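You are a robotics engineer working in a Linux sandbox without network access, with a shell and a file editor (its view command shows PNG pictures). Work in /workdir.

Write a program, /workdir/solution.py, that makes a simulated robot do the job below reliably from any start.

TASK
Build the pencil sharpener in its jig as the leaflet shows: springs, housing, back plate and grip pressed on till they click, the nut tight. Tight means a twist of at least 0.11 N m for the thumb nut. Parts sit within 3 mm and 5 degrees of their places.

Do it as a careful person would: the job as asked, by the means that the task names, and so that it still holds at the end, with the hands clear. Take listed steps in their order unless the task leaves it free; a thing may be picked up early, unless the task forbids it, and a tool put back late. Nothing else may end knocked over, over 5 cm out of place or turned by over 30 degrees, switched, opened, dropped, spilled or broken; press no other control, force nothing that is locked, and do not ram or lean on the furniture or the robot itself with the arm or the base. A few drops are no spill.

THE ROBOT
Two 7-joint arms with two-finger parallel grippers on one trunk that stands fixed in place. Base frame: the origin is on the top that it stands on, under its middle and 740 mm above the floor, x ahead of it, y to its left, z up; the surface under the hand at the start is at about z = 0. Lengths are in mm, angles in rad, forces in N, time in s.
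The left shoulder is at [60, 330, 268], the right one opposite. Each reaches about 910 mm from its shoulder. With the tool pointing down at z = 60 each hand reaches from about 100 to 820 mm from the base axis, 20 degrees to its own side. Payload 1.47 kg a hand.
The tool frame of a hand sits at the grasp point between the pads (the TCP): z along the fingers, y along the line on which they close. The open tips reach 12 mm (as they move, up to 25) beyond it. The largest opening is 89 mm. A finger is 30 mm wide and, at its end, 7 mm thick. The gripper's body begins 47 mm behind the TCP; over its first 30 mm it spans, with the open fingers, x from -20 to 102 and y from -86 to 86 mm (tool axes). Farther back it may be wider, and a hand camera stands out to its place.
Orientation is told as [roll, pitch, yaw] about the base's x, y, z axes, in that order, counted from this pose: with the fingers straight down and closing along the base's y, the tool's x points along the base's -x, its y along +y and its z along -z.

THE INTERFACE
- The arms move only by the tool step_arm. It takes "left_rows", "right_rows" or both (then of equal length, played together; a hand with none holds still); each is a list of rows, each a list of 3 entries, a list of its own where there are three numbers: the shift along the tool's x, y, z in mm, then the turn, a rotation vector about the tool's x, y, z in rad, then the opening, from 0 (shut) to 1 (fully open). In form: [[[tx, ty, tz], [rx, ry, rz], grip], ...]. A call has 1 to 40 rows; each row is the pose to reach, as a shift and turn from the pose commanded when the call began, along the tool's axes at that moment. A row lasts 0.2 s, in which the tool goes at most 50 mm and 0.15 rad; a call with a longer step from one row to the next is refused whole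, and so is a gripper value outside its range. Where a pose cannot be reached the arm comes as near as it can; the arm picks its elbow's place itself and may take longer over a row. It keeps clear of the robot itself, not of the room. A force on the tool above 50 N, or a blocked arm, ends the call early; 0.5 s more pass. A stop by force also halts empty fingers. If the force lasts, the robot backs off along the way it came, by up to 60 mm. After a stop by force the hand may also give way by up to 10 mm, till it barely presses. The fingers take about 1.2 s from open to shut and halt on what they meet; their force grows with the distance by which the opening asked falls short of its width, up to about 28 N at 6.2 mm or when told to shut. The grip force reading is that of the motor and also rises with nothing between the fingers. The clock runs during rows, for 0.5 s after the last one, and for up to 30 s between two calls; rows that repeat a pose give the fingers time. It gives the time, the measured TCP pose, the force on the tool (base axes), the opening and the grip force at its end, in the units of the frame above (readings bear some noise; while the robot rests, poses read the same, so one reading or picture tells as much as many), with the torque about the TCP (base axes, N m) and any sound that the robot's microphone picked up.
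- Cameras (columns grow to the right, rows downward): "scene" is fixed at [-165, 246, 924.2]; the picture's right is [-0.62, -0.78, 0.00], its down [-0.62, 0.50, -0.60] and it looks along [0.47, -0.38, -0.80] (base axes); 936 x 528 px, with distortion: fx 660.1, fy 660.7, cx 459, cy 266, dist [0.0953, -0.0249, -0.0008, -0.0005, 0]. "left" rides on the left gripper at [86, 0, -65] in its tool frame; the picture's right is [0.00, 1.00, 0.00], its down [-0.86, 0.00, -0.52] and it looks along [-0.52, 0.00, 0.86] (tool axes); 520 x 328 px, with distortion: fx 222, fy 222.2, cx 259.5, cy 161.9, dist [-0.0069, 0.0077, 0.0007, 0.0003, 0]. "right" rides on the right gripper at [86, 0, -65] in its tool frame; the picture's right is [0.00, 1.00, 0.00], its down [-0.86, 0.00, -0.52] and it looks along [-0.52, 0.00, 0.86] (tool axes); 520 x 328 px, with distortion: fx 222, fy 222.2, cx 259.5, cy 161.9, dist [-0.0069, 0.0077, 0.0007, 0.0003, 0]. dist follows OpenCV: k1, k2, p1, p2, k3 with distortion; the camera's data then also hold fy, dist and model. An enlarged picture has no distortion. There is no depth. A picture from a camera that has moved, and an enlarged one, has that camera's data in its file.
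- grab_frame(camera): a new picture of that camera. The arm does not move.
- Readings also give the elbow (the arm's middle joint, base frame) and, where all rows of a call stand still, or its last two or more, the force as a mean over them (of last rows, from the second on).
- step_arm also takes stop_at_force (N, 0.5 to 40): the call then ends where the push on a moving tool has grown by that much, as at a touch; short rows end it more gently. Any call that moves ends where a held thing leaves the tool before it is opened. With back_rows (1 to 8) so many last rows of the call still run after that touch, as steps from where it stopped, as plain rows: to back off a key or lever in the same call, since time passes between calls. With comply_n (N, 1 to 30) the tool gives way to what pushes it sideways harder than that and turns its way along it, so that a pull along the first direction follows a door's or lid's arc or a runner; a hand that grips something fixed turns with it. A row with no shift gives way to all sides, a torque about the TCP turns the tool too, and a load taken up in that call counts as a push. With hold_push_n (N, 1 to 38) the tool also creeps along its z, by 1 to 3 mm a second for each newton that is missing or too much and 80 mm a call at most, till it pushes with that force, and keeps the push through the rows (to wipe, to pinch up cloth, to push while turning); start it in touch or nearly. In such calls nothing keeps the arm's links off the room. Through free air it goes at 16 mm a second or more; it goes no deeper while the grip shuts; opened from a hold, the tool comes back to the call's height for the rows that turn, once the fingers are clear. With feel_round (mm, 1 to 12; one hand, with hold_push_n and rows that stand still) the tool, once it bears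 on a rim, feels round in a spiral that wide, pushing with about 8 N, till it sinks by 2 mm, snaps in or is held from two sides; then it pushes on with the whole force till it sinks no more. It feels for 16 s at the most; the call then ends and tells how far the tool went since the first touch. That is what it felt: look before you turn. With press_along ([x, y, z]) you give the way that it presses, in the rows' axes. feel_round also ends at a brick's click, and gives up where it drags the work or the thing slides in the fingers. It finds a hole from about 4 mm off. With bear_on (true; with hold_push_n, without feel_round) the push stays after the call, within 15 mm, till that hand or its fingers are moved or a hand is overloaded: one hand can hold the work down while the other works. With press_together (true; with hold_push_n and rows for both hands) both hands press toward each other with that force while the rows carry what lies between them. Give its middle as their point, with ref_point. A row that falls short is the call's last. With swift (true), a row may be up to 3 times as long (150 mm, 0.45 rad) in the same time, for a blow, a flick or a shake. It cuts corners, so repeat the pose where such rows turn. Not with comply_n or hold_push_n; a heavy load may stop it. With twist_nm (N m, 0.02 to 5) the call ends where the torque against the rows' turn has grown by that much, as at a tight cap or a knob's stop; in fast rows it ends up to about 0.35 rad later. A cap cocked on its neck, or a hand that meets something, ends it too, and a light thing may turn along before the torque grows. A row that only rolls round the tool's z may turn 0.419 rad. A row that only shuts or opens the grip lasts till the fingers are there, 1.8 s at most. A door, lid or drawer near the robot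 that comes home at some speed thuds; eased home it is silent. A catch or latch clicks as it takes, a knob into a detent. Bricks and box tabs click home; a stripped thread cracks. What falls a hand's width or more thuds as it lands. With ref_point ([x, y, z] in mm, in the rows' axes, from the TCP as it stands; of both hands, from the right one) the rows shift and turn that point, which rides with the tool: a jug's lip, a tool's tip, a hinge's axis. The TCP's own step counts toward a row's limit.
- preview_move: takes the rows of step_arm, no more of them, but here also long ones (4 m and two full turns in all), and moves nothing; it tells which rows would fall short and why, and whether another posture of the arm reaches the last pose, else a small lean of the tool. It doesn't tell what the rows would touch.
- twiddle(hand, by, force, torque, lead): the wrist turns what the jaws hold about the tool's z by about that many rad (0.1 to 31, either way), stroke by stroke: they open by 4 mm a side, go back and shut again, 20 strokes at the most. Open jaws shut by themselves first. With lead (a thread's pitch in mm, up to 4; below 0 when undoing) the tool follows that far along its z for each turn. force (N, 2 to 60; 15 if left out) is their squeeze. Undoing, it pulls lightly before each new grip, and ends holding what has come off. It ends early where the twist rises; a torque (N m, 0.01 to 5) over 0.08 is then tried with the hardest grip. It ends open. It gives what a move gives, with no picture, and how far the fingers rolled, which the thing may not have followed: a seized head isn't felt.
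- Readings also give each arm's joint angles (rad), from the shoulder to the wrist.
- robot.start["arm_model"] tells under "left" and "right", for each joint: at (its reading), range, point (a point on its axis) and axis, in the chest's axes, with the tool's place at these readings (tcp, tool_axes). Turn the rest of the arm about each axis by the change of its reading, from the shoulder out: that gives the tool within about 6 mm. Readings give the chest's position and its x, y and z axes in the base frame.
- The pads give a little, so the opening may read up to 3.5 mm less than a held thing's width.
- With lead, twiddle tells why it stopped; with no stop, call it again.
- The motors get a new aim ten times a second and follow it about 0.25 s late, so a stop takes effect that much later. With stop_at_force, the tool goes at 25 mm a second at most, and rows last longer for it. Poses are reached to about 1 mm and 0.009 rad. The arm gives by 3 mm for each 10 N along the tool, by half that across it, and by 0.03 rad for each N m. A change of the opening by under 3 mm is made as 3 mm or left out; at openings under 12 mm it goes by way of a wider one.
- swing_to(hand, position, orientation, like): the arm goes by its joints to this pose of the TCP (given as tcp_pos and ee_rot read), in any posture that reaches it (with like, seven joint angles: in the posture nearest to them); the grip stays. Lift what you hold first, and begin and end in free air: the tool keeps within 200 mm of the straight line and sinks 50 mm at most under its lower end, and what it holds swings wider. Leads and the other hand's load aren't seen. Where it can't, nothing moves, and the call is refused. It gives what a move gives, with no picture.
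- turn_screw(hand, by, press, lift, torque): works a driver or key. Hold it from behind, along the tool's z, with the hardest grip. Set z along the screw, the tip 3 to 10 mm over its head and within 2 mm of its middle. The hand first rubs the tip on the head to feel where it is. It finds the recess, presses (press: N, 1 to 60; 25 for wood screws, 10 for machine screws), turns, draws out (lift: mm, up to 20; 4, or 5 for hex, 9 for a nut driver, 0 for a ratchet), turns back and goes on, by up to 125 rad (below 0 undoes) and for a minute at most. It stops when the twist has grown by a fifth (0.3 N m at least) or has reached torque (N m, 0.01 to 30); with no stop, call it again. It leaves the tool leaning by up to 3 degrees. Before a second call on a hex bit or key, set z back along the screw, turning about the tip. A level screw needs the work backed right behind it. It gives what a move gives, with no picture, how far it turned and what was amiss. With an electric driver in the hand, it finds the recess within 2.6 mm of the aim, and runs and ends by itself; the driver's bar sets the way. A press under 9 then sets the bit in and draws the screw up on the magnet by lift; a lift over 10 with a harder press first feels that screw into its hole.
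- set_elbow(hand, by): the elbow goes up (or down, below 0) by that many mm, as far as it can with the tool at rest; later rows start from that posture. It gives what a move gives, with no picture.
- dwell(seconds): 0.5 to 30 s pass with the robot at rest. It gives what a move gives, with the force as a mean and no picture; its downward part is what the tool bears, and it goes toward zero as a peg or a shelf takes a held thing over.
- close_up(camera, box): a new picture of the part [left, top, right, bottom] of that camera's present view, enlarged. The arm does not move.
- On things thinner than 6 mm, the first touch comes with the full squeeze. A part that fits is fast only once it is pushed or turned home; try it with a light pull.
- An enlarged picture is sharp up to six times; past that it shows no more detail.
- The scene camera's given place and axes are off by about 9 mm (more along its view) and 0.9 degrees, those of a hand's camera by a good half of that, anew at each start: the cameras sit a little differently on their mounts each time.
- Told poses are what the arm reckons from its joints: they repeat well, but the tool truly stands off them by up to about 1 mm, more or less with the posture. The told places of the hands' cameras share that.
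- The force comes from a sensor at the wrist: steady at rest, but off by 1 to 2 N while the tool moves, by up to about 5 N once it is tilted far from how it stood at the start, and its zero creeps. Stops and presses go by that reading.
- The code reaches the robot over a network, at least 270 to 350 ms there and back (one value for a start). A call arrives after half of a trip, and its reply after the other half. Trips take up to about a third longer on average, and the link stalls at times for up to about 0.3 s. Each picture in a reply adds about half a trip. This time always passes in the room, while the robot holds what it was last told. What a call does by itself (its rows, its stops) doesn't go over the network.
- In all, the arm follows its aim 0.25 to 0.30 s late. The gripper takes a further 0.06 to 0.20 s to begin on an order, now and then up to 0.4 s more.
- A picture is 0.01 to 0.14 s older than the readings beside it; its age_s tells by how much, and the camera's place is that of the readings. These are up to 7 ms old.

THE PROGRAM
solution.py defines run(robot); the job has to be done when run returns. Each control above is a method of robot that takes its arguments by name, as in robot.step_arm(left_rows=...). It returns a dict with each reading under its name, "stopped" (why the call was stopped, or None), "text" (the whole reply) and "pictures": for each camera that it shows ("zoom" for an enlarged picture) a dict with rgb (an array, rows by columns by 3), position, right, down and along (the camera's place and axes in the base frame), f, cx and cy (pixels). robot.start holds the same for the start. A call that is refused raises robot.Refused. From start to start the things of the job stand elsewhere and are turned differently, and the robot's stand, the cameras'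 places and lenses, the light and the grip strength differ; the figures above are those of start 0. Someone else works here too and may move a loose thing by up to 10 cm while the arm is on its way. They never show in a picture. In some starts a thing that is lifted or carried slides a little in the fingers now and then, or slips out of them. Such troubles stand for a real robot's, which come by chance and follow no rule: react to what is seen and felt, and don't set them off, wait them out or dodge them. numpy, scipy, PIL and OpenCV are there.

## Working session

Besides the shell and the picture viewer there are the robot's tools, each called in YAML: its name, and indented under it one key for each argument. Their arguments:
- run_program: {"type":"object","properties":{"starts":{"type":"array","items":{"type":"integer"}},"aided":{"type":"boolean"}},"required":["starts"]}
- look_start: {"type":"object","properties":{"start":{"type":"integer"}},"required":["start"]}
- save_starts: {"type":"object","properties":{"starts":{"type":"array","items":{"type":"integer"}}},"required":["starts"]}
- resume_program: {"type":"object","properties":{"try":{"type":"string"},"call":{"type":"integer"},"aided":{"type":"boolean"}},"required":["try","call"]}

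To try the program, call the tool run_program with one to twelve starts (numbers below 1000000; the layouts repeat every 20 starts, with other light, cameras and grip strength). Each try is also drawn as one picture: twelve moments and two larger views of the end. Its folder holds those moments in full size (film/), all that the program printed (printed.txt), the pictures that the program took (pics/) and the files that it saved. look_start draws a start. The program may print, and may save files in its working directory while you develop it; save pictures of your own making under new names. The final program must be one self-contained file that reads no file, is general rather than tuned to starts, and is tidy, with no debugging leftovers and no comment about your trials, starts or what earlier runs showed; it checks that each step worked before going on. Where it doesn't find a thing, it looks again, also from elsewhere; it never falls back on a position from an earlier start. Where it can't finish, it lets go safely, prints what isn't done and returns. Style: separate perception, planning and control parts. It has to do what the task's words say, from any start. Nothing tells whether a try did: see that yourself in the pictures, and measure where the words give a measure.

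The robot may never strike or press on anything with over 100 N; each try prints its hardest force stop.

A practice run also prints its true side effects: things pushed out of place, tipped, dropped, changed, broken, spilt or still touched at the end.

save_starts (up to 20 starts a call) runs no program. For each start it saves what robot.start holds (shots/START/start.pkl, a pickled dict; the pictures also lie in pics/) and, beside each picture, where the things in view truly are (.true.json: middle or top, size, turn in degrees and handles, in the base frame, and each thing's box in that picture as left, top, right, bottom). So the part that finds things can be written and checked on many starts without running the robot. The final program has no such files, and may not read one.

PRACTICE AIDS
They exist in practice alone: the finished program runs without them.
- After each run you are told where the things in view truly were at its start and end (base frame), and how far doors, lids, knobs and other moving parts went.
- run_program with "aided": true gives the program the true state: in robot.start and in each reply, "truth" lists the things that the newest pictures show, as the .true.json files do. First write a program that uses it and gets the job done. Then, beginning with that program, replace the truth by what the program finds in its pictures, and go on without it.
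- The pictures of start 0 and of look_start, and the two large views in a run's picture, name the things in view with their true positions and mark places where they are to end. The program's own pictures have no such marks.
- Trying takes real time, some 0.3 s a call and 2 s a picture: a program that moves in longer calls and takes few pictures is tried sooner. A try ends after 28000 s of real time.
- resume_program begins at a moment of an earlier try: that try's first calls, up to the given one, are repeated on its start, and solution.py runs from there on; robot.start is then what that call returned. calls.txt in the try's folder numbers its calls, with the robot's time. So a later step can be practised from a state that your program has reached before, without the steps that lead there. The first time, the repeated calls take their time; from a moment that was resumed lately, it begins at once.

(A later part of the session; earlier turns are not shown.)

```bash
cd /workdir; wc -l src/*.py; cat dev/build.sh; cat src/00_head.py src/38_world.py
```

```text
   127 src/00_head.py
   236 src/10_shape.py
   347 src/15_parts.py
   164 src/20_view.py
    71 src/30_fit.py
   191 src/35_search.py
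    93 src/36_fallen.py
   199 src/38_world.py
   449 src/40_plan.py
   179 src/50_control.py
   469 src/60_job.py
  2525 total
#!/bin/bash
# usage: build.sh [extra dev files appended]
cd /workdir; cat src/[0-9]*.py "$@" > solution.py
"""Builds the pencil sharpener in its jig, step by step as the leaflet shows.

Sections: geometry, part models, perception, planning, control, the job.
Lengths are in mm, angles in rad, forces in N.  Poses are 4x4 matrices.
A hand's frame has its origin at the TCP, z towards the wrist and x away from the camera.
The jig's frame has its origin under the spindle, on the table, and x towards the chuck's tabs.
"""
from contextlib import suppress
from copy import copy
from dataclasses import dataclass, field, replace
from functools import cached_property, partial
from itertools import islice, product

import cv2
import numpy as np
from scipy.spatial import ConvexHull, Delaunay, cKDTree
from scipy.spatial.transform import Rotation

# =============================================================================
# Geometry
# =============================================================================

def rigid(rotation=np.eye(3), position=(0, 0, 0)):
    pose = np.eye(4)
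    pose[:3, :3], pose[:3, 3] = rotation, position
    return pose


def flat(x=0.0, y=0.0, z=0.0, yaw=0.0):
    """Pose of an upright thing."""
    c, s = np.cos(yaw), np.sin(yaw)
    return rigid([[c, -s, 0], [s, c, 0], [0, 0, 1]], (x, y, z))


def leaning(lean):
    """A turn about y that tips z towards -x."""
    return from_vector([0, 0, 0, 0, -lean, 0])


def inverse(pose):
    return rigid(pose[:3, :3].T, -pose[:3, :3].T @ pose[:3, 3])


def apply(pose, points):
    return np.asarray(points, float) @ pose[:3, :3].T + pose[:3, 3]


def apply_all(poses, points):
    """One point, or one for each, moved by each of many poses."""
    return (poses[:, :3, :3] @ np.asarray(points)[..., None])[..., 0] + poses[:, :3, 3]


def from_vector(vector):
    """Pose from a shift and a rotation vector, or many poses from as many rows."""
    vector = np.array(vector, float)
    pose = np.zeros((*vector.shape[:-1], 4, 4))
    pose[..., :3, :3], pose[..., :3, 3], pose[..., 3, 3] = Rotation.from_rotvec(vector[..., 3:]).as_matrix(), vector[..., :3], 1
    return pose


def to_vector(pose):
    return np.r_[pose[:3, 3], Rotation.from_matrix(pose[:3, :3]).as_rotvec()]


def shifted(pose, dx=0.0, dy=0.0, dz=0.0):
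    return flat(dx, dy, dz) @ pose


def yaw_of(pose):
    return float(np.arctan2(-pose[0, 1], pose[1, 1]))


def upright(pose):
    return flat(*pose[:3, 3], yaw_of(pose))


def between(a, b, share):
    return a @ from_vector(share * to_vector(inverse(a) @ b))


def steps_along(poses, shift, turn):
    """The poses after the first, with others put between them so that no step is longer than this shift and turn."""
    path = []
    for start, goal in zip(poses, poses[1:]):
        step = to_vector(inverse(start) @ goal)
        n = int(max(1, np.ceil(np.linalg.norm(step[:3]) / shift), np.ceil(np.linalg.norm(step[3:]) / turn)))
        path += [between(start, goal, (i + 1) / n) for i in range(n)]
    return path


def distance(a, b):
    return float(np.linalg.norm(a[:3, 3] - b[:3, 3]))


def distance_across(a, b):
    return float(np.linalg.norm(a[:2, 3] - b[:2, 3]))


def grid(low, high, step):
    x, y = np.meshgrid(np.arange(low[0] + step / 2, high[0], step), np.arange(low[1] + step / 2, high[1], step))
    return np.c_[x.ravel(), y.ravel()]


def at_height(xy, z):
    return np.c_[xy, np.full(len(xy), z)]


def tilt_of(pose):
    return float(np.arccos(np.clip(pose[2, 2], -1, 1)))


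def lean_of(pose):
    return float(np.arctan2(-pose[0, 2], pose[2, 2]))


def wrap(angle, period=2 * np.pi):
    return (angle + period / 2) % period - period / 2


def unit(vectors):
    return vectors / np.maximum(np.linalg.norm(vectors, axis=-1, keepdims=True), 1e-9)


def cross2(a, b):
    return a[..., 0] * b[..., 1] - a[..., 1] * b[..., 0]


class World:
    """Where the things stand, which parts are still on their pegs, and which are in the jig."""

    AREA = np.array([(-280, -580), (220, 520)])
    ROOM_ENDS = (350, 540)
    SEEN = 0.3

    def __init__(self, bases):
        self.stand = [(TRUNK, flat())] + [(ARM_BASE, flat(*base)) for base in bases]
        self.poses, self.last_seen, self.pegged, self.fitted = {}, {}, list(PEGS), []
        self.table, self.touched = np.zeros((0, 2)), set()

    @property
    def frame(self):
        """The jig's frame, or a place ahead of the robot as long as the jig isn't found."""
        return self.poses.get(JIG, flat(280))

    @property
    def top(self):
        """The height of what is built so far."""
        return max(self.poses[part][2, 3] + part.shape.height for part in [JIG, *self.fitted])

    def holds(self, skeleton):
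        """Whether an arm keeps well off the walls beyond the table, or at least no nearer to them than its shoulder."""
        points = apply(inverse(self.frame), skeleton)[:, :2]
        return bool((points < np.maximum(self.ROOM_ENDS, points[0] + 20)).all())

    def bodies(self, *without):
        return [(thing.shape, pose) for thing, pose in self.poses.items() if thing not in without]

    def around(self, pose, *without):
        """The bodies that may hide something at this place."""
        return [(shape, at) for shape, at in self.stand + self.bodies(LEAFLET, *without) if distance(at, pose) < shape.radius + 140]

    def members(self, thing):
        """The thing itself and what sits fast on it."""
        riders = {BLOCK: self.pegged, JIG: [part for part in self.fitted if part not in TURNING]}
        return [thing] + riders.get(thing, [])

    def shape(self, thing):
        """A thing's shape with all that sits fast on it."""
        if thing is BLOCK:
            return joined([(BLOCK.shape, flat())] + [(part.shape, PEGS[part]) for part in self.pegged])
        if thing is JIG and self.fitted:
            return joined([(part.shape, inverse(self.frame) @ self.poses[part]) for part in self.members(JIG)])
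        return thing.shape

    def holder(self, part):
        return BLOCK if part in self.pegged else part

    def loose(self):
        """The things that stand on the table by themselves, the largest first."""
        things = [BLOCK] + [part for part in STEPS if part not in self.pegged + self.fitted]
        return sorted(things, key=lambda thing: -len(thing.shape.tops) * thing.shape.spacing ** 2)

    def put(self, thing, pose):
        """Notes where a thing is; what is on the block or in the jig goes with it."""
        if thing is BLOCK:
            self.poses.update({part: pose @ PEGS[part] for part in self.pegged})
        if thing is JIG:
            self.poses.update({part: pose @ inverse(self.frame) @ self.poses[part] for part in self.fitted})
        self.poses[thing] = self.last_seen[thing] = pose
        if abs(pose[2, 3]) < 3:
            self.table = np.r_[self.table, apply(pose, thing.shape.corners[::3])[:, :2]]

    def forget(self, thing):
        for member in self.members(thing):
            self.poses.pop(member, None)

    def lift(self, part):
        """Notes that a part is in a hand."""
        self.forget(part)
        self.pegged = [other for other in self.pegged if other is not part]

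    def foreseen(self, part):
        """The world as it will be when this part's turn has come."""
        later = copy(self)
        later.fitted = STEPS[:STEPS.index(part)]
        later.poses = {**self.poses, **{other: self.frame @ other.seat for other in later.fitted}}
        return later

    def cells(self):
        """Points all over the part of the table where things may stand."""
        return apply(self.frame, at_height(grid(*self.AREA, 25), 0))

    def seek(self, thing, views):
        """The best fit for a thing that stands somewhere on the table."""
        cells = self.cells()[:, :2]
        fit = search(views, self.shape(thing), thing.turns, cells.min(0), cells.max(0), self.stand + self.bodies())
        return replace(fit, pose=thing.shape.on_table(fit.pose))

    def seek_fallen(self, part, views, place=None):
        """The best fit for a part that may also lie on its side, or on the things near a place."""
        known, ignored = self.bodies(LEAFLET), self.stand + [(LEAFLET.shape, self.poses[LEAFLET])] * (LEAFLET in self.poses)
        tops = np.vstack([apply(pose, shape.tops) for shape, pose in known])
        tops = [] if place is None else tops[np.linalg.norm(tops[:, :2] - place[:2, 3], axis=1) < 110, 2]
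        return best_of([self.seek(part, views), *(search_fallen(views, part, levels, known, ignored) for levels in ([0], tops) if len(levels))])

    def review(self, views):
        """Forgets the loose things that these views don't show where they were."""
        for thing in self.loose():
            if thing in self.poses:
                shape, pose = self.shape(thing), self.poses[thing]
                others = self.around(pose, *self.members(thing))
                if share_in_view(views, shape, pose, others) > 0.8:
                    fit = examine(views, shape, pose, thing.turns, others)
                    if fit.score < 0.8 * thing.sure or distance(fit.pose, pose) > 6:
                        self.forget(thing)

    def locate(self, thing, views, doubt):
        """Measures a thing's place from near by, given how far off it may be; tells whether it is there."""
        shape, pose = self.shape(thing), self.poses[thing]
        spread = (doubt, doubt, 0.1, 1e-4, 1e-4, 1e-4 if thing.turns == ROUND and tilt_of(pose) < 0.1 else 0.03 * doubt)
        widths = (2.5, 1.5, 0.8, 0.4, 0.2, 0.2)[0 if doubt > 2 else 1:]
        fit = refine(views, shape, pose, spread, self.around(pose, *self.members(thing)), widths, flat(*pose[:3, 3]))
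        if fit.score > self.SEEN:
            self.put(thing, fit.pose)
        return fit.score > self.SEEN

    def locate_jig(self, views, extra):
        others = extra + [(part.shape, self.poses[part]) for part in self.fitted if part in TURNING]
        fit = refine(views, self.shape(JIG), self.frame, (0.7, 0.7, 0.3, 1e-4, 1e-4, 0.003), others, (0.8, 0.4, 0.2, 0.2))
        if fit.score > self.SEEN:
            self.put(JIG, upright(fit.pose))

    def locate_fitted(self, part, views, extra):
        """Measures how a part sits in the jig.  The spindle leans in its bush and turns by itself."""
        pose = self.poses[part]
        others = extra + self.around(pose, part)
        if part is SPINDLE:
            fit, *turned = (refine(views, part.shape, pose @ flat(yaw=turn), (0.4, 0.4, 0.05, 0.015, 0.015, 0.1), others,
                                   (1.2, 0.8, 0.4, 0.2, 0.15), pivot=pose @ flat(z=10)) for turn in (0, -0.25, 0.25))
            fit = best_of(turned) if best_of(turned).score > fit.score + 0.02 else fit
        else:
            spread = (0.5, 0.5, 0.05, 1e-4, 1e-4, 1e-4 if part.turns == ROUND else 0.03)
            fit = refine(views, part.shape, pose, spread, others, (0.8, 0.4, 0.2, 0.2))
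        if fit.score > 0.9 * part.sure:
            self.poses[part] = fit.pose
        if part is SPINDLE and ROLLER in self.fitted:
            self.poses[ROLLER] = self.target(ROLLER, SPINDLE, 28)

    def seated(self, part, views):
        """Whether the views show a part in its seat."""
        pose = self.poses[part]
        spread = (1, 1, 0.3, 0.015, 0.03 if part is CRANK else 0.015, 1e-4 if part.turns == ROUND else 0.05)
        fit = refine(views, part.shape, pose, spread, self.around(pose, part))
        if fit.score < self.SEEN or distance(fit.pose, pose) > 2.2:
            return False
        if part not in (CRANK, NUT):
            self.locate_fitted(part, views, [])
        return True

    def locate_crank(self, views):
        """Finds which way the crank points; gives the angle from its place, or None."""
        seat = self.frame @ CRANK.seat
        others = self.around(seat, CRANK, GRIP)
        shape = joined([(CRANK.shape, flat())] + [(GRIP.shape, inverse(CRANK.seat) @ GRIP.seat)] * (GRIP in self.fitted))
        guesses = likeliest(views, shape, [seat @ flat(yaw=yaw) for yaw in np.arange(0, 2 * np.pi, 0.1)], others, 4)
        fit = best_of(refine(views, shape, guess, (0.5, 0.5, 0.3, 0.005, 0.03, 0.1), others) for guess in guesses)
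        if fit.score < self.SEEN:
            return None
        self.poses[CRANK] = flat(*fit.pose[:2, 3], seat[2, 3], yaw_of(fit.pose))
        self.poses.update({part: self.poses[CRANK] @ inverse(CRANK.seat) @ part.seat for part in (NUT, GRIP) if part in self.fitted})
        return wrap(yaw_of(fit.pose) - yaw_of(seat))

    def locate_held(self, part, grasp, held, views):
        """A part's pose in the hand's frame, and whether it has slid from how it was held.

        It slides in the plane of the pads, and any way but down takes more proof.
        """
        hand = views[0].hand
        pose, pivot = hand @ held, hand @ flat(-grasp.aside, 0, 6 - finger_reach(grasp.width))
        others, twist = self.around(pose, part), 1e-4 if part.turns == ROUND else 0.1
        firm = refine(views, part.shape, pose, (1, 1, 0.2, 0.003, 0.01, twist if part is SPINDLE else twist / 5), others, pivot=pivot)

        def slides(shifts, drops, tips):
            return [shifted(pivot @ flat(x) @ leaning(tip) @ inverse(pivot) @ pose, dz=-drop) for x, drop, tip in product(shifts, drops, tips)]

        def credit(fit):
            shift = apply(fit.pose, part.shape.middle) - apply(pose, part.shape.middle)
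            return fit.score - 0.06 - np.clip(0.02 * (np.hypot(*shift[:2]) + max(0.0, shift[2])), 0.02, 0.2)

        guesses = slides([0], (0, 5), (0, -0.2, 0.2))
        if firm.score < 0.5:
            guesses += likeliest(views, part.shape, slides((-6, 0, 6), range(0, 36, 5), np.linspace(-0.9, 0.9, 13)), others, 6)
        loose = max((refine(views, part.shape, guess, (3, 1, 3, 0.003, 0.12, twist), others, (2, 1.2, 0.8, 0.4, 0.2, 0.2), pivot)
                     for guess in guesses), key=credit)
        slid = credit(loose) > firm.score
        fit = loose if slid else firm
        return replace(fit, pose=inverse(hand) @ fit.pose), slid

    def target(self, part, base, height):
        """Where a part has to go, judged by the part that it meets on its way down from that height."""
        seat = self.frame @ part.seat
        met, last = (self.poses[other] @ inverse(other.seat) @ part.seat for other in (base, part.halts[-1][1]))
        turns_with_it = part.turns != ROUND and part.halts[-1][1].turns != ROUND
        return flat(*apply(met, (0, 0, height / 2))[:2], seat[2, 3], yaw_of(last if turns_with_it else seat))
```

```bash
cd /workdir; cat src/40_plan.py
```

```text
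# =============================================================================
# Planning
# =============================================================================

def polar(base, hand):
    """A hand pose about an arm's base: radius, azimuth, height, turn (0 with the camera outermost) and lean."""
    dx, dy = hand[:2, 3] - base
    azimuth, heading = np.arctan2(dy, dx), yaw_of(hand)
    return np.array([np.hypot(dx, dy), azimuth, hand[2, 3], wrap(heading - azimuth - np.pi), lean_of(flat(yaw=-heading) @ hand)])


def from_polar(base, radius, azimuth, z, turn=0.0, lean=0.0):
    return flat(*base, 0, azimuth) @ flat(radius, 0, z, np.pi + turn) @ leaning(lean)


def turned(base, pose, turn):
    """An upright hand at that pose's place, with this turn."""
    return from_polar(base, *polar(base, pose)[:3], turn)


def drawn_back(hand, height):
    return hand @ flat(z=height / hand[2, 2])


def over_table(hand, opening):
    """The hand's pose, raised if any of the hand would be under the table's top."""
    lowest = apply(hand, [(x, 0, box[4]) for box in hand_boxes(opening) for x in box[:2]])[:, 2].min()
    return shifted(hand, dz=max(0.0, TABLE_HEIGHT - lowest))


def finger_tips(hand, opening):
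    across = [side * (opening / 2 + thickness) for side in (-1, 1) for thickness in (0, 7)]
    return apply(hand, list(product((-PAD_HALF_WIDTH, PAD_HALF_WIDTH), across, [-finger_reach(opening)])))


class Kinematics:
    """An arm's joints.  The arm is always kept with its elbow straight above the line from its base to its wrist."""

    FREE = [0, 1, 3, 4, 5, 6]
    SHOULDER, ELBOW, WRIST = 1, 3, 5

    def __init__(self, model, chest):
        self.rest, self.limits = np.array(model["at"]), np.array(model["range"])
        self.points, self.axes = np.add(model["point"], chest), unit(np.array(model["axis"]))
        self.hand = rigid(Rotation.from_matrix(np.transpose(model["tool_axes"]) * TOOL_AXES).as_matrix(), np.add(model["tcp"], chest))
        self.base = self.points[0, :2]

    def chain(self, angles):
        """The hand's pose, and each joint's place and axis."""
        pose, points, axes = np.eye(4), [], []
        for point, axis, turn in zip(self.points, self.axes, Rotation.from_rotvec(self.axes * np.c_[angles - self.rest]).as_matrix()):
            points.append(apply(pose, point))
            axes.append(pose[:3, :3] @ axis)
            pose = pose @ rigid(turn, point - turn @ point)
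        return pose @ self.hand, np.array(points), np.array(axes)

    def skeleton(self, angles):
        """Points along the arm from the shoulder to the hand."""
        hand, points, _ = self.chain(angles)
        knots = [*points[[self.SHOULDER, self.ELBOW, self.WRIST]], *apply(hand, [(0, 0, 220), (-60, 0, 80), (0, 0, 30)])]
        return np.vstack([np.linspace(a, b, 8) for a, b in zip(knots, knots[1:])])

    def solve(self, goal, overbend=0.0):
        """The joint angles for a hand pose, or None; the elbow may be taken to bend that much beyond its limit."""
        _, azimuth, _, turn, _ = polar(self.base, goal)
        angles = np.array([azimuth * np.sign(self.axes[0, 2]), 0.0, 0.0, 2.0, 0.0, 1.15, 0.0])
        angles[6] = turn * np.sign(self.chain(angles)[2][6, 2])
        for _ in range(40):
            pose, points, axes = self.chain(angles)
            miss = np.r_[goal[:3, 3] - pose[:3, 3], 300 * to_vector(goal @ inverse(pose))[3:]]
            if np.abs(miss).max() < 0.2:
                angles[[4, 6]] = wrap(angles[[4, 6]])
                highest = self.limits[:, 1] + overbend * np.eye(7)[self.ELBOW]
                return angles if ((angles > self.limits[:, 0] + 0.02) & (angles < highest - 0.02)).all() else None
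            jacobian = np.c_[np.cross(axes, pose[:3, 3] - points), 300 * axes][self.FREE].T
            step = jacobian.T @ np.linalg.solve(jacobian @ jacobian.T + 100 * np.eye(6), miss)
            angles[self.FREE] += step / max(1.0, 3 * np.abs(step).max())
        return None


class Obstacles:
    """Points that a hand has to keep away from, given in clouds with a margin each."""

    def __init__(self, clouds):
        self.points = np.vstack([points for points, _ in clouds])
        self.margins = np.concatenate([np.full(len(points), margin) for points, margin in clouds])

    def room(self, boxes, hands, enough=10.0):
        """The least distance beyond the margins from a hand at any of these poses; its boxes are taller than any thing.

        A hand that leans far is tried higher up as well, as it might pass under the points.
        """
        boxes = np.array(boxes)
        low, high = boxes[:, [0, 2, 4]], boxes[:, [1, 3, 4]] + (0, 0, 150)
        least = enough
        for hand in (shifted(hand, dz=dz) for hand in hands for dz in range(0, 1 if tilt_of(hand) < 0.7 else 61, 15)):
            local = apply(inverse(hand), self.points)
            near = np.maximum(low.min(0) - local, local - high.max(0)).max(1) < self.margins + least
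            if near.any():
                outside = np.maximum(low - local[near, None], local[near, None] - high).clip(0)
                gaps = np.linalg.norm(outside, axis=2).min(1)
                least = min(least, float((gaps - self.margins[near] - (gaps == 0)).min()))
            if least < 0:
                break
        return least

    def spare(self, skeleton, radius=55.0):
        """Whether an arm's links between the elbow and the hand keep clear of all but its own shoulder."""
        tall = (self.points[:, 2] > 200) & (np.linalg.norm(self.points[:, :2] - skeleton[0, :2], axis=1) > 100)
        links = skeleton[8:24]
        return bool((np.linalg.norm(links[:, None] - self.points[tall], axis=2) - self.margins[tall] > radius).all())


class Way:
    """From where a hand is to a goal: straight moves up to a height, stops round the arm's base, straight moves down.

    To get past the trunk, the hand may go round in a lane: tucked in or stretched out, at a given radius from the base.
    """

    def __init__(self, arm, goal, height, lane):
        self.base, self.height, self.lane, self.slow = arm.base, height, lane, False
        self.rise, self.descent = self.ramp(arm.aim), self.ramp(goal)[::-1]
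        first, last = polar(self.base, self.rise[-1]), polar(self.base, self.descent[0])
        self.places = np.linspace(first, last, 2 + int(abs(last[1] - first[1]) / 1.2))
        if lane:
            self.places = np.array([first, *((lane, *place[1:]) for place in self.places), last])
        self.stops = [from_polar(self.base, *place) for place in self.places]

    def ramp(self, hand):
        """From a pose up to where the arm can swing; very near its base or far from it, the hand backs out the way it points."""
        radius, azimuth, z, turn, lean = polar(self.base, hand)
        height = max(z, self.height)
        lifted = shifted(hand, dz=min(height - z, 120)) if 260 < radius < 670 else drawn_back(hand, min(height - z, 40 if radius < 670 else 20))
        radius, turn = np.clip(polar(self.base, lifted)[0], 260, 700 - 0.4 * height), np.clip(turn, -2.95, 2.95)
        return [lifted, from_polar(self.base, radius, azimuth, height, turn, lean if 0 < lean < 0.65 else 0.0)]

    def slowed(self, bulge, turn):
        """The same way by close stops for straight moves, bulging to one side; the hand swings to this turn for them, and back."""
        places = np.vstack([self.places[0], *(np.linspace(a, b, 6)[1:] for a, b in zip(self.places, self.places[1:]))])
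        side = unit((self.stops[-1] - self.stops[0])[[1, 0], 3] * (1, -1))
        stops = [turned(self.base, shifted(from_polar(self.base, *place), *bulge * np.sin(angle) * side), turn) @ leaning(place[4])
                 for place, angle in zip(places, np.linspace(0, np.pi, len(places)))]
        way = copy(self)
        way.stops, way.slow = [self.stops[0], *stops, self.stops[-1]], True
        return way

    def risk(self, things, load):
        """Grows with the height, with the length, and most with the stretch on which the part hangs over other things."""
        points = np.array([(stop @ load.held)[:2, 3] for stop in steps_along(self.stops[1:-1], 10, 9)])
        over = things.query(points)[0] < min(load.pick.part.shape.radius, 40) + 12
        return self.height + np.linalg.norm(np.diff(points, axis=0), axis=1) @ (over[1:] + 0.15)


@dataclass
class Pick:
    """A way to take a part; turn is that between the part as it lies and its look-alike that the grasp refers to."""
    arm: object
    part: Part
    grasp: Grasp
    turn: float
    to_fit: bool
    cost: float

    def hand(self, pose):
        return pose @ flat(yaw=self.turn) @ self.grasp.hand

    def hover(self, pose, top):
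        """The hand drawn back from its grasp, with the tips well over that height."""
        hand = self.hand(pose)
        return drawn_back(hand, top + 25 - finger_tips(hand, self.grasp.width)[:, 2].min())


@dataclass
class Load:
    """A part in a hand: how it was taken, its pose in the hand's frame then and now, and how often it was tried in its seat.

    doubt is how much lower it may hang if the camera has lost track of it.  bumped tells that it met something over the table.
    """
    pick: Pick
    taken: np.ndarray
    held: np.ndarray
    tries: int = 0
    doubt: float = 0.0
    bumped: bool = False

    @property
    def ready(self):
        """Whether the part is held as it has to be to be fitted.  The spindle can't stand on the table, and is fitted as it is held."""
        if self.pick.part is SPINDLE:
            return tilt_of(SPINDLE.stance(self.held)) < 0.3
        slide = self.held @ self.pick.grasp.hand
        spot = inverse(self.pick.grasp.hand) @ flat(self.pick.grasp.x, self.pick.grasp.y, self.pick.grasp.tip)
        askew = self.doubt or tilt_of(slide) > 0.1 or distance(slide @ spot, spot) > 3.5
        return self.pick.to_fit and self.tries < 2 and not askew

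    @property
    def pose(self):
        return self.pick.arm.pose @ self.held

    @property
    def box(self):
        corners = apply(self.held, self.pick.part.shape.corners)
        (x0, y0, z0), (x1, y1, _) = corners.min(0), corners.max(0)
        return x0, x1, y0, y1, z0 - self.doubt

    def hand_for(self, pose):
        """The hand's pose that brings the part there; the hand stays upright unless the part has tipped in it."""
        return pose @ inverse(self.held if tilt_of(self.held) > 0.03 else upright(self.held))


def rescues(part, pose):
    """Grasps for a part that has fallen over; the more upright and gently it can be set down, the less they cost."""
    ways, costs, floor = [], [], max(TABLE_HEIGHT, part.shape.heights(pose).min())

    def frame(spot):
        return inverse(pose) @ flat(*spot[:2, 3], max(floor, spot[2, 3] - 14), yaw_of(spot))

    for waist in part.waists:
        spot = pose @ flat(waist.x, waist.y, waist.tip, waist.yaw)
        if abs(spot[2, 1]) < 0.27:
            ways += [Grasp(0, 0, 0.6, waist.width, 0, aside, lean, gape, frame(spot)) for gape in (12, 5)
                     for lean, aside in ((-1.1, -16), (0.47, 13), (0.65, 13), (0, 0), (0, 13), (0, -13))]
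    if part.turns == ROUND and abs(pose[2, 2]) < 0.2:
        lengthwise = frame(pose @ from_vector([0, 0, part.shape.height / 2, np.pi / 2, 0, 0]))
        ways += [Grasp(0, 0, 0.6, part.shape.height, yaw, aside, 0, 8, lengthwise) for yaw in (0, np.pi) for aside in (0, 14, -14)]
    for grasp in ways:
        stance = part.stance(inverse(grasp.hand))
        drop = distance(over_table(stance @ grasp.hand, grasp.width), stance @ grasp.hand)
        costs.append(2 * tilt_of(stance) + drop / 10 - grasp.gape / 10)
    return list(zip(ways, np.subtract(costs, min(costs, default=0))))


class Planner:
    """Chooses grasps, ways, places to look from and places to set a part down."""

    # Lean, aside and gape of a grasp.  Wide open, the fingers reach farther round the robot's base.
    SLANTS = ([(lean, aside, 12) for lean, aside in ((0, 0), (0.15, 8), (0.3, 12), (0.45, 13), (0.6, 14), (0.3, 7), (0.36, 4), (0.4, 1))]
              + [(0.5, aside, gape) for aside in (12, 10.5, 9, 8, 7, 6, 4.5, 3, 1, -1) for gape in (45, 90)])
    MOST_TURN = 2.85

    def __init__(self, world, builder, helper):
        self.world, self.builder, self.helper = world, builder, helper
        self.refused, self.bumps, self.parking, self.parked = [], [], {}, {}
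        for arm in (builder, helper):
            self.choose_parking(arm)

    def choose_parking(self, arm):
        """Finds a pose high up and inside the work area for an arm to wait in."""
        for azimuth in (0, 0.4, -0.4, 0.8, -0.8):
            self.parking[arm] = from_polar(arm.base, 260, azimuth, 600)
            self.parked[arm] = arm.joints.skeleton(arm.joints.solve(self.parking[arm]))
            if self.world.holds(self.parked[arm]):
                return

    def obstacles(self, arm, margin=0.0, without=()):
        """The things on the table, the robot's stand, and the other arm where it is parked."""
        clouds = [(apply(pose, shape.tops), margin) for shape, pose in self.world.bodies(*without)]
        clouds += [(apply(pose, shape.tops), 0.0) for shape, pose in self.world.stand]
        return Obstacles(clouds + [(self.parked[self.helper if arm is self.builder else self.builder], 60.0)])

    def has_room(self, arm, angles, obstacles):
        """Whether the elbow and the hand stay inside the work area, and the links clear of the obstacles."""
        skeleton = arm.joints.skeleton(angles)
        return self.world.holds(skeleton) and obstacles.spare(skeleton)

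    def can_stand(self, arm, hand, overbend=0.0):
        angles = arm.joints.solve(hand, overbend)
        return angles is not None and self.has_room(arm, angles, self.obstacles(arm, without=self.world.poses))

    def reaches(self, arm, hand, opening=30.0):
        """Near its base an arm gets a little farther in than its usual posture allows; the finger tips are kept off the bases."""
        if any(np.linalg.norm(finger_tips(hand, opening) - (*each.base, 58), axis=1).min() < 82 for each in self.parked):
            return False
        if any(arm is who and distance(hand, pose) < 12 and np.trace(hand @ inverse(pose)) > 3.985 for who, pose in self.refused):
            return False
        return abs(polar(arm.base, hand)[3]) < self.MOST_TURN and self.can_stand(arm, hand, 0.135)

    def can_shut(self, hand, width):
        """Whether the finger tips, which come forward as they shut, stay off the arms' feet: squares that bulge in front."""
        tips = np.vstack([finger_tips(hand, width)[:, :2] - each.base for each in self.parked])
        return np.abs(tips).max(1).min() > 51 and np.linalg.norm(tips - (16, 0), axis=1).min() > 55

    def route(self, arm, goal, boxes, ready, load):
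        """A clear way to a pose, or None.  An empty hand takes the lowest one; a part is carried low and over bare table.

        The hand fills the boxes up to the last stop, and the ready ones from there on.
        """
        obstacles, lowest = self.obstacles(arm, 12.0), min(box[4] for box in boxes + ready)
        levels = (60, 100, 150, 220, 290)[0 if load else 1:] if LEAFLET in self.world.poses else (290,)
        ways = [Way(arm, goal, level - lowest, lane) for lane in (0, 185, 235, 400) for level in levels]
        if load:
            things = cKDTree(obstacles.points[:, :2])
            slow = [way.slowed(bulge, turn) for way in ways for turn in way.places[[-1, 0], 3]
                    for bulge in ([0] if way.lane else (0, 40, -40, 80, -80, 120, -120))]
            ways = sorted(slow, key=lambda way: (way.lane > 0, way.risk(things, load))) + ways
        cramped = []
        for way in ways:
            descent = way.descent[:1] + steps_along(way.descent, 30, 0.3)
            if obstacles.room(ready, descent) > 0 and self.can_swing(arm, way.stops, boxes, obstacles):
                if obstacles.room(boxes, steps_along(way.rise, 30, 0.3)) > 0:
                    return way
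                cramped.append(way)
        return max(cramped, key=lambda way: way.height, default=None)

    def can_swing(self, arm, stops, boxes, obstacles):
        """Whether the arm keeps clear as it goes by its joints from one of these poses to the next."""
        if obstacles.room(boxes, stops) <= 0:
            return False
        postures = [arm.joints.solve(stop) for stop in stops]
        if any(angles is None for angles in postures):
            return False
        passed = [angles for a, b in zip(postures, postures[1:]) for angles in np.linspace(a, b, 3 + int(np.abs(b - a).max() / 0.12))[1:]]
        return (obstacles.room(boxes, (arm.joints.chain(angles)[0] for angles in passed)) > 0
                and all(self.has_room(arm, angles, obstacles) for angles in passed[::-2]))

    def options(self, part, pose, to_fit):
        """All ways to take a part: by the builder as it has to be held to be fitted, or else by either arm in any way."""
        arms = [self.builder] if part is SPINDLE else [self.builder, self.helper]
        turns = np.arange(part.turns) * 2 * np.pi / part.turns
        if part.turns == ROUND:
            turns += polar(self.builder.base, pose)[1] - yaw_of(pose)
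        if tilt_of(pose) > 0.6:
            turns, holds = [0.0], [] if to_fit else [(arm, grasp, cost) for grasp, cost in rescues(part, pose) for arm in arms]
        elif to_fit or part is SPINDLE:
            seat = self.world.frame @ part.seat
            usable = [grasp for grasp in part.grasps if self.reaches(self.builder, seat @ grasp.hand)]
            holds = [(self.builder, grasp, 0.8 * rank) for rank, grasp in enumerate(usable[:1] if part.turns > 1 else usable)]
        else:
            own = [*part.handles, *part.grasps] if part.turns == 1 else part.handles or part.grasps[:1]
            holds = [(arm, replace(grasp, lean=lean, aside=aside, gape=gape), 0.7 * (grasp.width < 10) + 3 * lean
                      + max(0.0, (PAD_HALF_WIDTH - aside) * np.tan(lean) - 1.5) / 2 + (gape - 12) / 150)
                     for arm in arms for grasp in own for lean, aside, gape in self.SLANTS]
        picks = [Pick(arm, part, grasp, turn, to_fit, cost) for arm, grasp, cost in holds for turn in turns]
        for pick in picks:
            hand = pick.hand(pose)
            pick.cost += 0.25 * abs(polar(pick.arm.base, hand)[3]) + 3 * (pick.arm is self.helper)
            pick.cost += sum(0.8 for arm, refused in self.refused if arm is pick.arm and distance(refused, hand) < 70)
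            pick.cost += sum(1.5 for bump in self.bumps if distance(bump, hand) < 25 and abs(bump[:3, 1] @ hand[:3, 1]) > 0.98)
        return sorted(picks, key=lambda pick: pick.cost)

    def best_pick(self, part, pose, to_fit):
        """The cheapest way to take a part at that pose, a tight one costing more; None if there is none."""
        obstacles = {arm: self.obstacles(arm, without=[part]) for arm in (self.builder, self.helper)}
        itself = Obstacles([(apply(pose, points), 0.0) for points in (part.shape.tops, part.shape.corners)])
        best = None
        for pick in self.options(part, pose, to_fit):
            if best and pick.cost > best.cost:
                break
            boxes, hands = hand_boxes(pick.grasp.opening), [pick.hand(pose), pick.hover(pose, part.shape.heights(pose).max())]
            room = obstacles[pick.arm].room(boxes, hands)
            pick.cost += 0.3 * max(0.0, 8 - room)
            if (room > 2 and (not best or pick.cost < best.cost) and itself.room(boxes, hands[:1]) > 1
                    and distance(over_table(hands[0], pick.grasp.width), hands[0]) < 0.5
                    and self.can_shut(hands[0], pick.grasp.width) and self.reaches(pick.arm, hands[0], pick.grasp.opening)):
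                best = pick
        return best

    def pick(self, part):
        pose = self.world.poses[part]
        return self.best_pick(part, pose, True) or self.best_pick(part, pose, False)

    def ahead(self, part):
        """The planner for the time when this part's turn has come."""
        later = copy(self)
        later.world = self.world.foreseen(part)
        return later

    def hemmed_in(self, part):
        """Whether a part that stands by the builder's base is much easier to take now than with more built next to it."""
        if self.world.holder(part) is BLOCK or distance_across(self.world.poses.get(part, self.world.frame), flat(*self.builder.base)) > 150:
            return False
        now, later = self.pick(part), self.ahead(part).pick(part)
        return now is not None and (later is None or later.cost > now.cost + 1)

    def spots(self, load):
        """Hand poses at which to set the held part down so that the builder can take it well; near and roomy ones first."""
        arm, part, table = load.pick.arm, load.pick.part, self.world.table
        obstacles = self.obstacles(arm)
        taken = cKDTree(np.vstack([obstacles.points[obstacles.points[:, 2] < 130, :2], *(bump[:2, 3] for bump in self.bumps)]))
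        cells = grid(table.min(0), table.max(0), 20)
        radii = np.linalg.norm(cells - self.builder.base, axis=1)
        apart = np.min([np.linalg.norm(cells - pose[:2, 3], axis=1) for _, pose in self.world.stand], axis=0)
        room = taken.query(cells)[0]
        usable = (Delaunay(table).find_simplex(cells) >= 0) & (radii > 235) & (radii < 640) & (apart > 170) & (room > 25)
        costs = np.linalg.norm(cells - arm.aim[:2, 3], axis=1) - 6 * room.clip(0, 25 + part.shape.radius)
        stance, later = flat(yaw=yaw_of(arm.aim)) @ part.stance(load.held), self.ahead(part)
        middle = apply(stance, part.shape.corners).mean(0)[:2]
        for dearest, count in ((0.65, 60), (3.0, 300)):
            for cell, eighth in product(cells[usable][np.argsort(costs[usable])[:count]], (0, 1, -1, 2, -2, 3, -3, 4)):
                pose = flat(*cell, 0, eighth * np.pi / 4) @ flat(*-middle) @ stance
                hand = over_table(load.hand_for(pose), load.pick.grasp.width)
                if (taken.query(apply(pose, part.shape.tops)[:, :2])[0].min() > 15
                        and obstacles.room(hand_boxes(load.pick.grasp.width + 12), [hand]) > 6 and self.reaches(arm, hand)):
                    again = later.best_pick(part, pose, tilt_of(pose) < 0.6)
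                    if again and again.cost < dearest:
                        yield hand

    def viewpoints(self, cells, wanted):
        """Poses from which the builder's camera sees most of the wanted cells of the table, best first."""
        arm, options = self.builder, []
        focal, centre, _ = arm.lens
        bodies = self.world.stand + self.world.bodies(LEAFLET, *STEPS)
        for radius, azimuth in ((r, a) for r in (290, 400, 520) for a in np.arange(-2.4, 2.5, 0.4)):
            for turn in (-2.4, -1.2, 0.0, 1.2, 2.4):
                hand = from_polar(arm.base, radius, azimuth, Arm.LOOKOUT_HEIGHT, turn)
                if (apply(inverse(self.world.frame), hand[:3, 3]) < (*World.AREA[1] + 50, np.inf)).all():
                    camera = hand @ arm.mount
                    local = apply(inverse(camera), cells)
                    pixels = centre + focal * local[:, :2] / np.maximum(local[:, 2:], 1.0)
                    seen = ((pixels > (15, 15)) & (pixels < (505, 225))).all(1) & (np.linalg.norm(local, axis=1) < 640)
                    seen[seen] = ~hidden(cells[seen], camera[:3, 3], bodies)
                    options.append((hand, seen))
        return [hand for hand, seen in sorted(options, key=lambda option: -wanted[option[1]].sum())]

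    def open_places(self, arm):
        """Poses with much room round them, for a hand that finds no way on from where it is."""
        azimuth, turn = polar(arm.base, self.parking[arm])[1], np.clip(polar(arm.base, arm.aim)[3], -2.8, 2.8)
        return [from_polar(arm.base, radius, azimuth, z, turn) for z in (220, 330) for radius in (300, 400)]

    def views_round(self, arm, place):
        """For each of three sides, the poses from which an arm's camera can look at a place, near ones first."""
        radius, azimuth = polar(arm.base, place)[:2]
        return [[from_polar(arm.base, max(radius, 240), azimuth + aside, z, turn) for z in (190, 250) for aside in (0, -0.25, 0.25)]
                for turn in (0.0, -1.9, 1.9)]

    def calibration_views(self, arm):
        """Poses round the jig that show it from all sides."""
        above = self.world.frame @ flat(-21, 0, max(160, self.world.top + 50), np.pi)
        return [above @ flat(0, side) for side in (-130, 130)] + [turned(arm.base, above, turn) for turn in (-2.3, -0.75, 0.8, 2.35)]

    def over_nut(self, turn):
        """The builder's pose with the fingers beside the thumb nut, clear of the crank."""
        return turned(self.builder.base, self.world.frame @ flat(z=NUT.seat[2, 3] + 5.5 + finger_reach(24)), turn)

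    def crank_stop(self):
        """The helper's way to where its shut fingers lie in the crank's path, and the turn and angle of a stroke clear of it."""
        frame, helper = self.world.frame, self.helper
        for azimuth, lift in product((1.48, 1.1, 1.85, 0.7), (60, 0, 120)):
            stop = frame @ flat(yaw=azimuth) @ flat(39, 0, 100) @ leaning(-1.2) @ flat(z=finger_reach(0), yaw=-np.pi / 2)
            way = [shifted(stop @ flat(z=90), dz=lift), stop @ flat(z=90), stop]
            obstacles = self.obstacles(helper, 5.0, [JIG, *self.world.fitted])
            if (all(self.can_stand(helper, pose) for pose in way)
                    and self.can_swing(helper, [helper.aim, way[0]], hand_boxes(0), obstacles)):
                towards = wrap(yaw_of(frame) + azimuth - polar(self.builder.base, frame)[1])
                first, last = max((towards - 1.1, -2.8), (2.8, towards + 1.1), key=lambda span: span[0] - span[1])
                return way, first, min(2.2, first - last)
        return None
```

```bash
cd /workdir; cat src/50_control.py
```

```text
# =============================================================================
# Control
# =============================================================================

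class Setback(Exception):
    """Something went wrong in a step, which is then begun again."""


class Unreachable(Setback):
    """The arm can't get to a pose."""


class Stuck(Exception):
    """A step can't be done."""


class Arm:
    """One arm with its gripper and camera.  It keeps count of the pose last commanded, as rows start from that."""

    ROW_SHIFT, CARRYING_SHIFT, ROW_TURN, ROWS = 45.0, 24.0, 0.14, 40
    LOOKOUT_HEIGHT = 330.0

    def __init__(self, robot, side):
        self.robot, self.side = robot, side
        self.reading = robot.start
        self.joints = Kinematics(robot.start["arm_model"][side], robot.start["chest position"])
        self.base = self.joints.base
        self.aim, self.grip = self.pose, 1.0
        picture = robot.start["pictures"][side]
        self.told_mount = inverse(self.pose) @ rigid(camera_axes(picture), picture["position"])
        self.mount, self.calibrated = self.told_mount, False
        self.lens = picture["f"], np.array([picture["cx"], picture["cy"]]), np.array(picture["rgb"].shape[1::-1])
        self.load_width = None
        self.sounds = []

    def read(self, name):
        return np.array(self.reading[f"{self.side}_{name}"], float)

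    @property
    def pose(self):
        return rigid(Rotation.from_euler("xyz", self.read("ee_rot")).as_matrix(), self.read("tcp_pos"))

    @property
    def opening(self):
        return float(self.read("grip_width"))

    def call(self, control, **arguments):
        """Orders a move; returns why it was stopped, or None."""
        try:
            self.reading = getattr(self.robot, control)(**arguments)
        except self.robot.Refused as refusal:
            raise Unreachable(f"the {self.side} arm refused a move: {refusal}") from refusal
        if self.reading.get("heard"):
            self.sounds.append(self.reading["heard"])
        return self.reading["stopped"]

    def check_load(self):
        if self.load_width is not None and self.opening < self.load_width - min(3.5, self.load_width / 2):
            self.load_width = None
            raise Setback("the part slipped out of the fingers")

    def rows(self, poses):
        steps = [to_vector(inverse(self.aim) @ pose) for pose in poses]
        return {f"{self.side}_rows": [[(TOOL_AXES * s[:3]).tolist(), (TOOL_AXES * s[3:]).tolist(), self.grip] for s in steps]}

    def can_follow(self, poses):
        """Whether the joints, and the robot's own body, let the hand pass through these poses."""
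        path = steps_along([self.aim, *poses], self.ROW_SHIFT, self.ROW_TURN)[:self.ROWS]
        return "every row is in reach" in self.robot.preview_move(**self.rows(path))["text"]

    def follow(self, poses, stride=ROW_SHIFT, **options):
        """Moves through the poses in straight lines; returns why the move ended early, or None."""
        path = steps_along([self.aim, *poses], stride, self.ROW_TURN)
        for first in range(0, len(path), self.ROWS):
            part = path[first:first + self.ROWS]
            stopped = self.call("step_arm", **self.rows(part), **options)
            if not stopped and distance(self.pose, part[-1]) > 15:
                stopped = "the arm fell short"
            self.aim = nearest_on([self.aim, *part], self.pose) if stopped else part[-1]
            self.check_load()
            if stopped:
                return stopped
        return None

    def go(self, poses, **options):
        """A move that has to get through."""
        stopped = self.follow(poses, **options)
        if stopped:
            raise Setback(f"a move of the {self.side} arm ended early: {stopped}")

    def swing(self, goal):
        """Goes by the joints, into the posture with the elbow straight above the line from the base to the hand."""
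        like = self.joints.solve(goal)
        stopped = self.call("swing_to", hand=self.side, position=goal[:3, 3].tolist(), like=None if like is None else like.tolist(),
                            orientation=Rotation.from_matrix(goal[:3, :3]).as_euler("xyz").tolist())
        self.aim = self.pose if stopped else goal
        self.check_load()
        if stopped:
            raise Setback(f"a swing of the {self.side} arm ended early: {stopped}")

    def arrive(self, goal, wiggle=0.025):
        """Comes to the pose from a little above and aside in yaw, since very small steps are not made."""
        for _ in range(3):
            stopped = self.follow([goal @ flat(0, 0, 3.5, wiggle), goal], stop_at_force=6)
            miss = to_vector(inverse(goal) @ self.pose)
            if stopped or (np.hypot(*miss[:2]) < 0.3 and np.abs(miss[3:]).max() < 0.006):
                break
            self.aim = self.pose

    def open_to(self, width):
        self.grip, self.load_width = float(np.clip(width / FULL_OPENING, 0, 1)), None
        self.call("step_arm", **self.rows([self.aim]))

    def press(self, most=30.0, step=3.0):
        """Pushes straight down till there is a click, and eases off; tells whether it clicked.

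        The arm bends outwards as it pushes, so the aim leans inwards to match.
        """
        start, rest, heard = self.pose, self.read("ft_force"), len(self.sounds)
        outward = unit(start[:2, 3] - self.base)
        for _ in range(9):
            force = self.read("ft_force") - rest
            if "snap" in self.sounds[heard:] or force[2] > most:
                break
            drift = self.pose[:2, 3] - start[:2, 3] - 0.15 * force[:2]
            self.follow([shifted(self.aim, *(-0.25 * step * outward - 0.7 * drift), -step)] * 2)
        self.follow([shifted(start, dz=self.pose[2, 3] - start[2, 3] - 0.5)])
        return "snap" in self.sounds[heard:]

    def roll(self, angle, **options):
        """Shuts the fingers and turns about the hand's axis, anticlockwise as seen from above."""
        self.grip = 0.0
        turns = np.r_[np.zeros(7), np.linspace(0, angle, 2 + int(abs(angle) / 0.405))[1:]]
        rows = [[[0, 0, 0], [0, 0, -turn], self.grip] for turn in turns.tolist()]
        stopped = self.call("step_arm", **{f"{self.side}_rows": rows}, **options)
        self.aim = self.pose
        return stopped

    def twiddle(self, angle, lead, torque):
        stopped = self.call("twiddle", hand=self.side, by=angle, lead=lead, torque=torque)
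        self.aim, self.grip = self.pose, self.opening / FULL_OPENING
        return stopped

    def picture(self, box):
        picture = self.robot.close_up(camera=self.side, box=[float(v) for v in box])["pictures"]["zoom"]
        hand = rigid(camera_axes(picture) @ self.told_mount[:3, :3].T, self.read("tcp_pos"))
        return View(picture, hand, self.mount, self.opening)

    def picture_of(self, points, margin=4.0):
        """The largest picture that holds these points."""
        focal, centre, size = self.lens
        local = apply(inverse(self.pose @ self.mount), points)
        pixels = (centre + focal * local[:, :2] / np.maximum(local[:, 2:], 1.0)).clip(0, size)
        low, high = pixels.min(0) - margin, pixels.max(0) + margin
        span = size * np.clip(((high - low) / size).max(), 1 / 6, 1)
        corner = ((low + high - span) / 2).clip(0, size - span)
        return self.picture([*corner, *(corner + span)])

    def whole_picture(self):
        return self.picture([0, 0, *self.lens[2]])

    def panorama(self):
        """Enlarged pictures of all that lies above the fingers in the camera's view."""
        return [self.picture([left, top, left + 200, top + 126]) for top in (0, 114) for left in (0, 160, 320)]


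def camera_axes(picture):
    return Rotation.from_matrix(np.c_[picture["right"], picture["down"], picture["along"]]).as_matrix()


def nearest_on(path, pose):
    """The pose on the path that lies nearest to the given one."""
    options = []
    for a, b in zip(path, path[1:]):
        run = b[:3, 3] - a[:3, 3]
        options.append(between(a, b, np.clip((pose[:3, 3] - a[:3, 3]) @ run / (run @ run + 1e-9), 0, 1)))
    return min(options, key=lambda option: np.linalg.norm(to_vector(inverse(option) @ pose) * [1, 1, 1, 30, 30, 30]))
```

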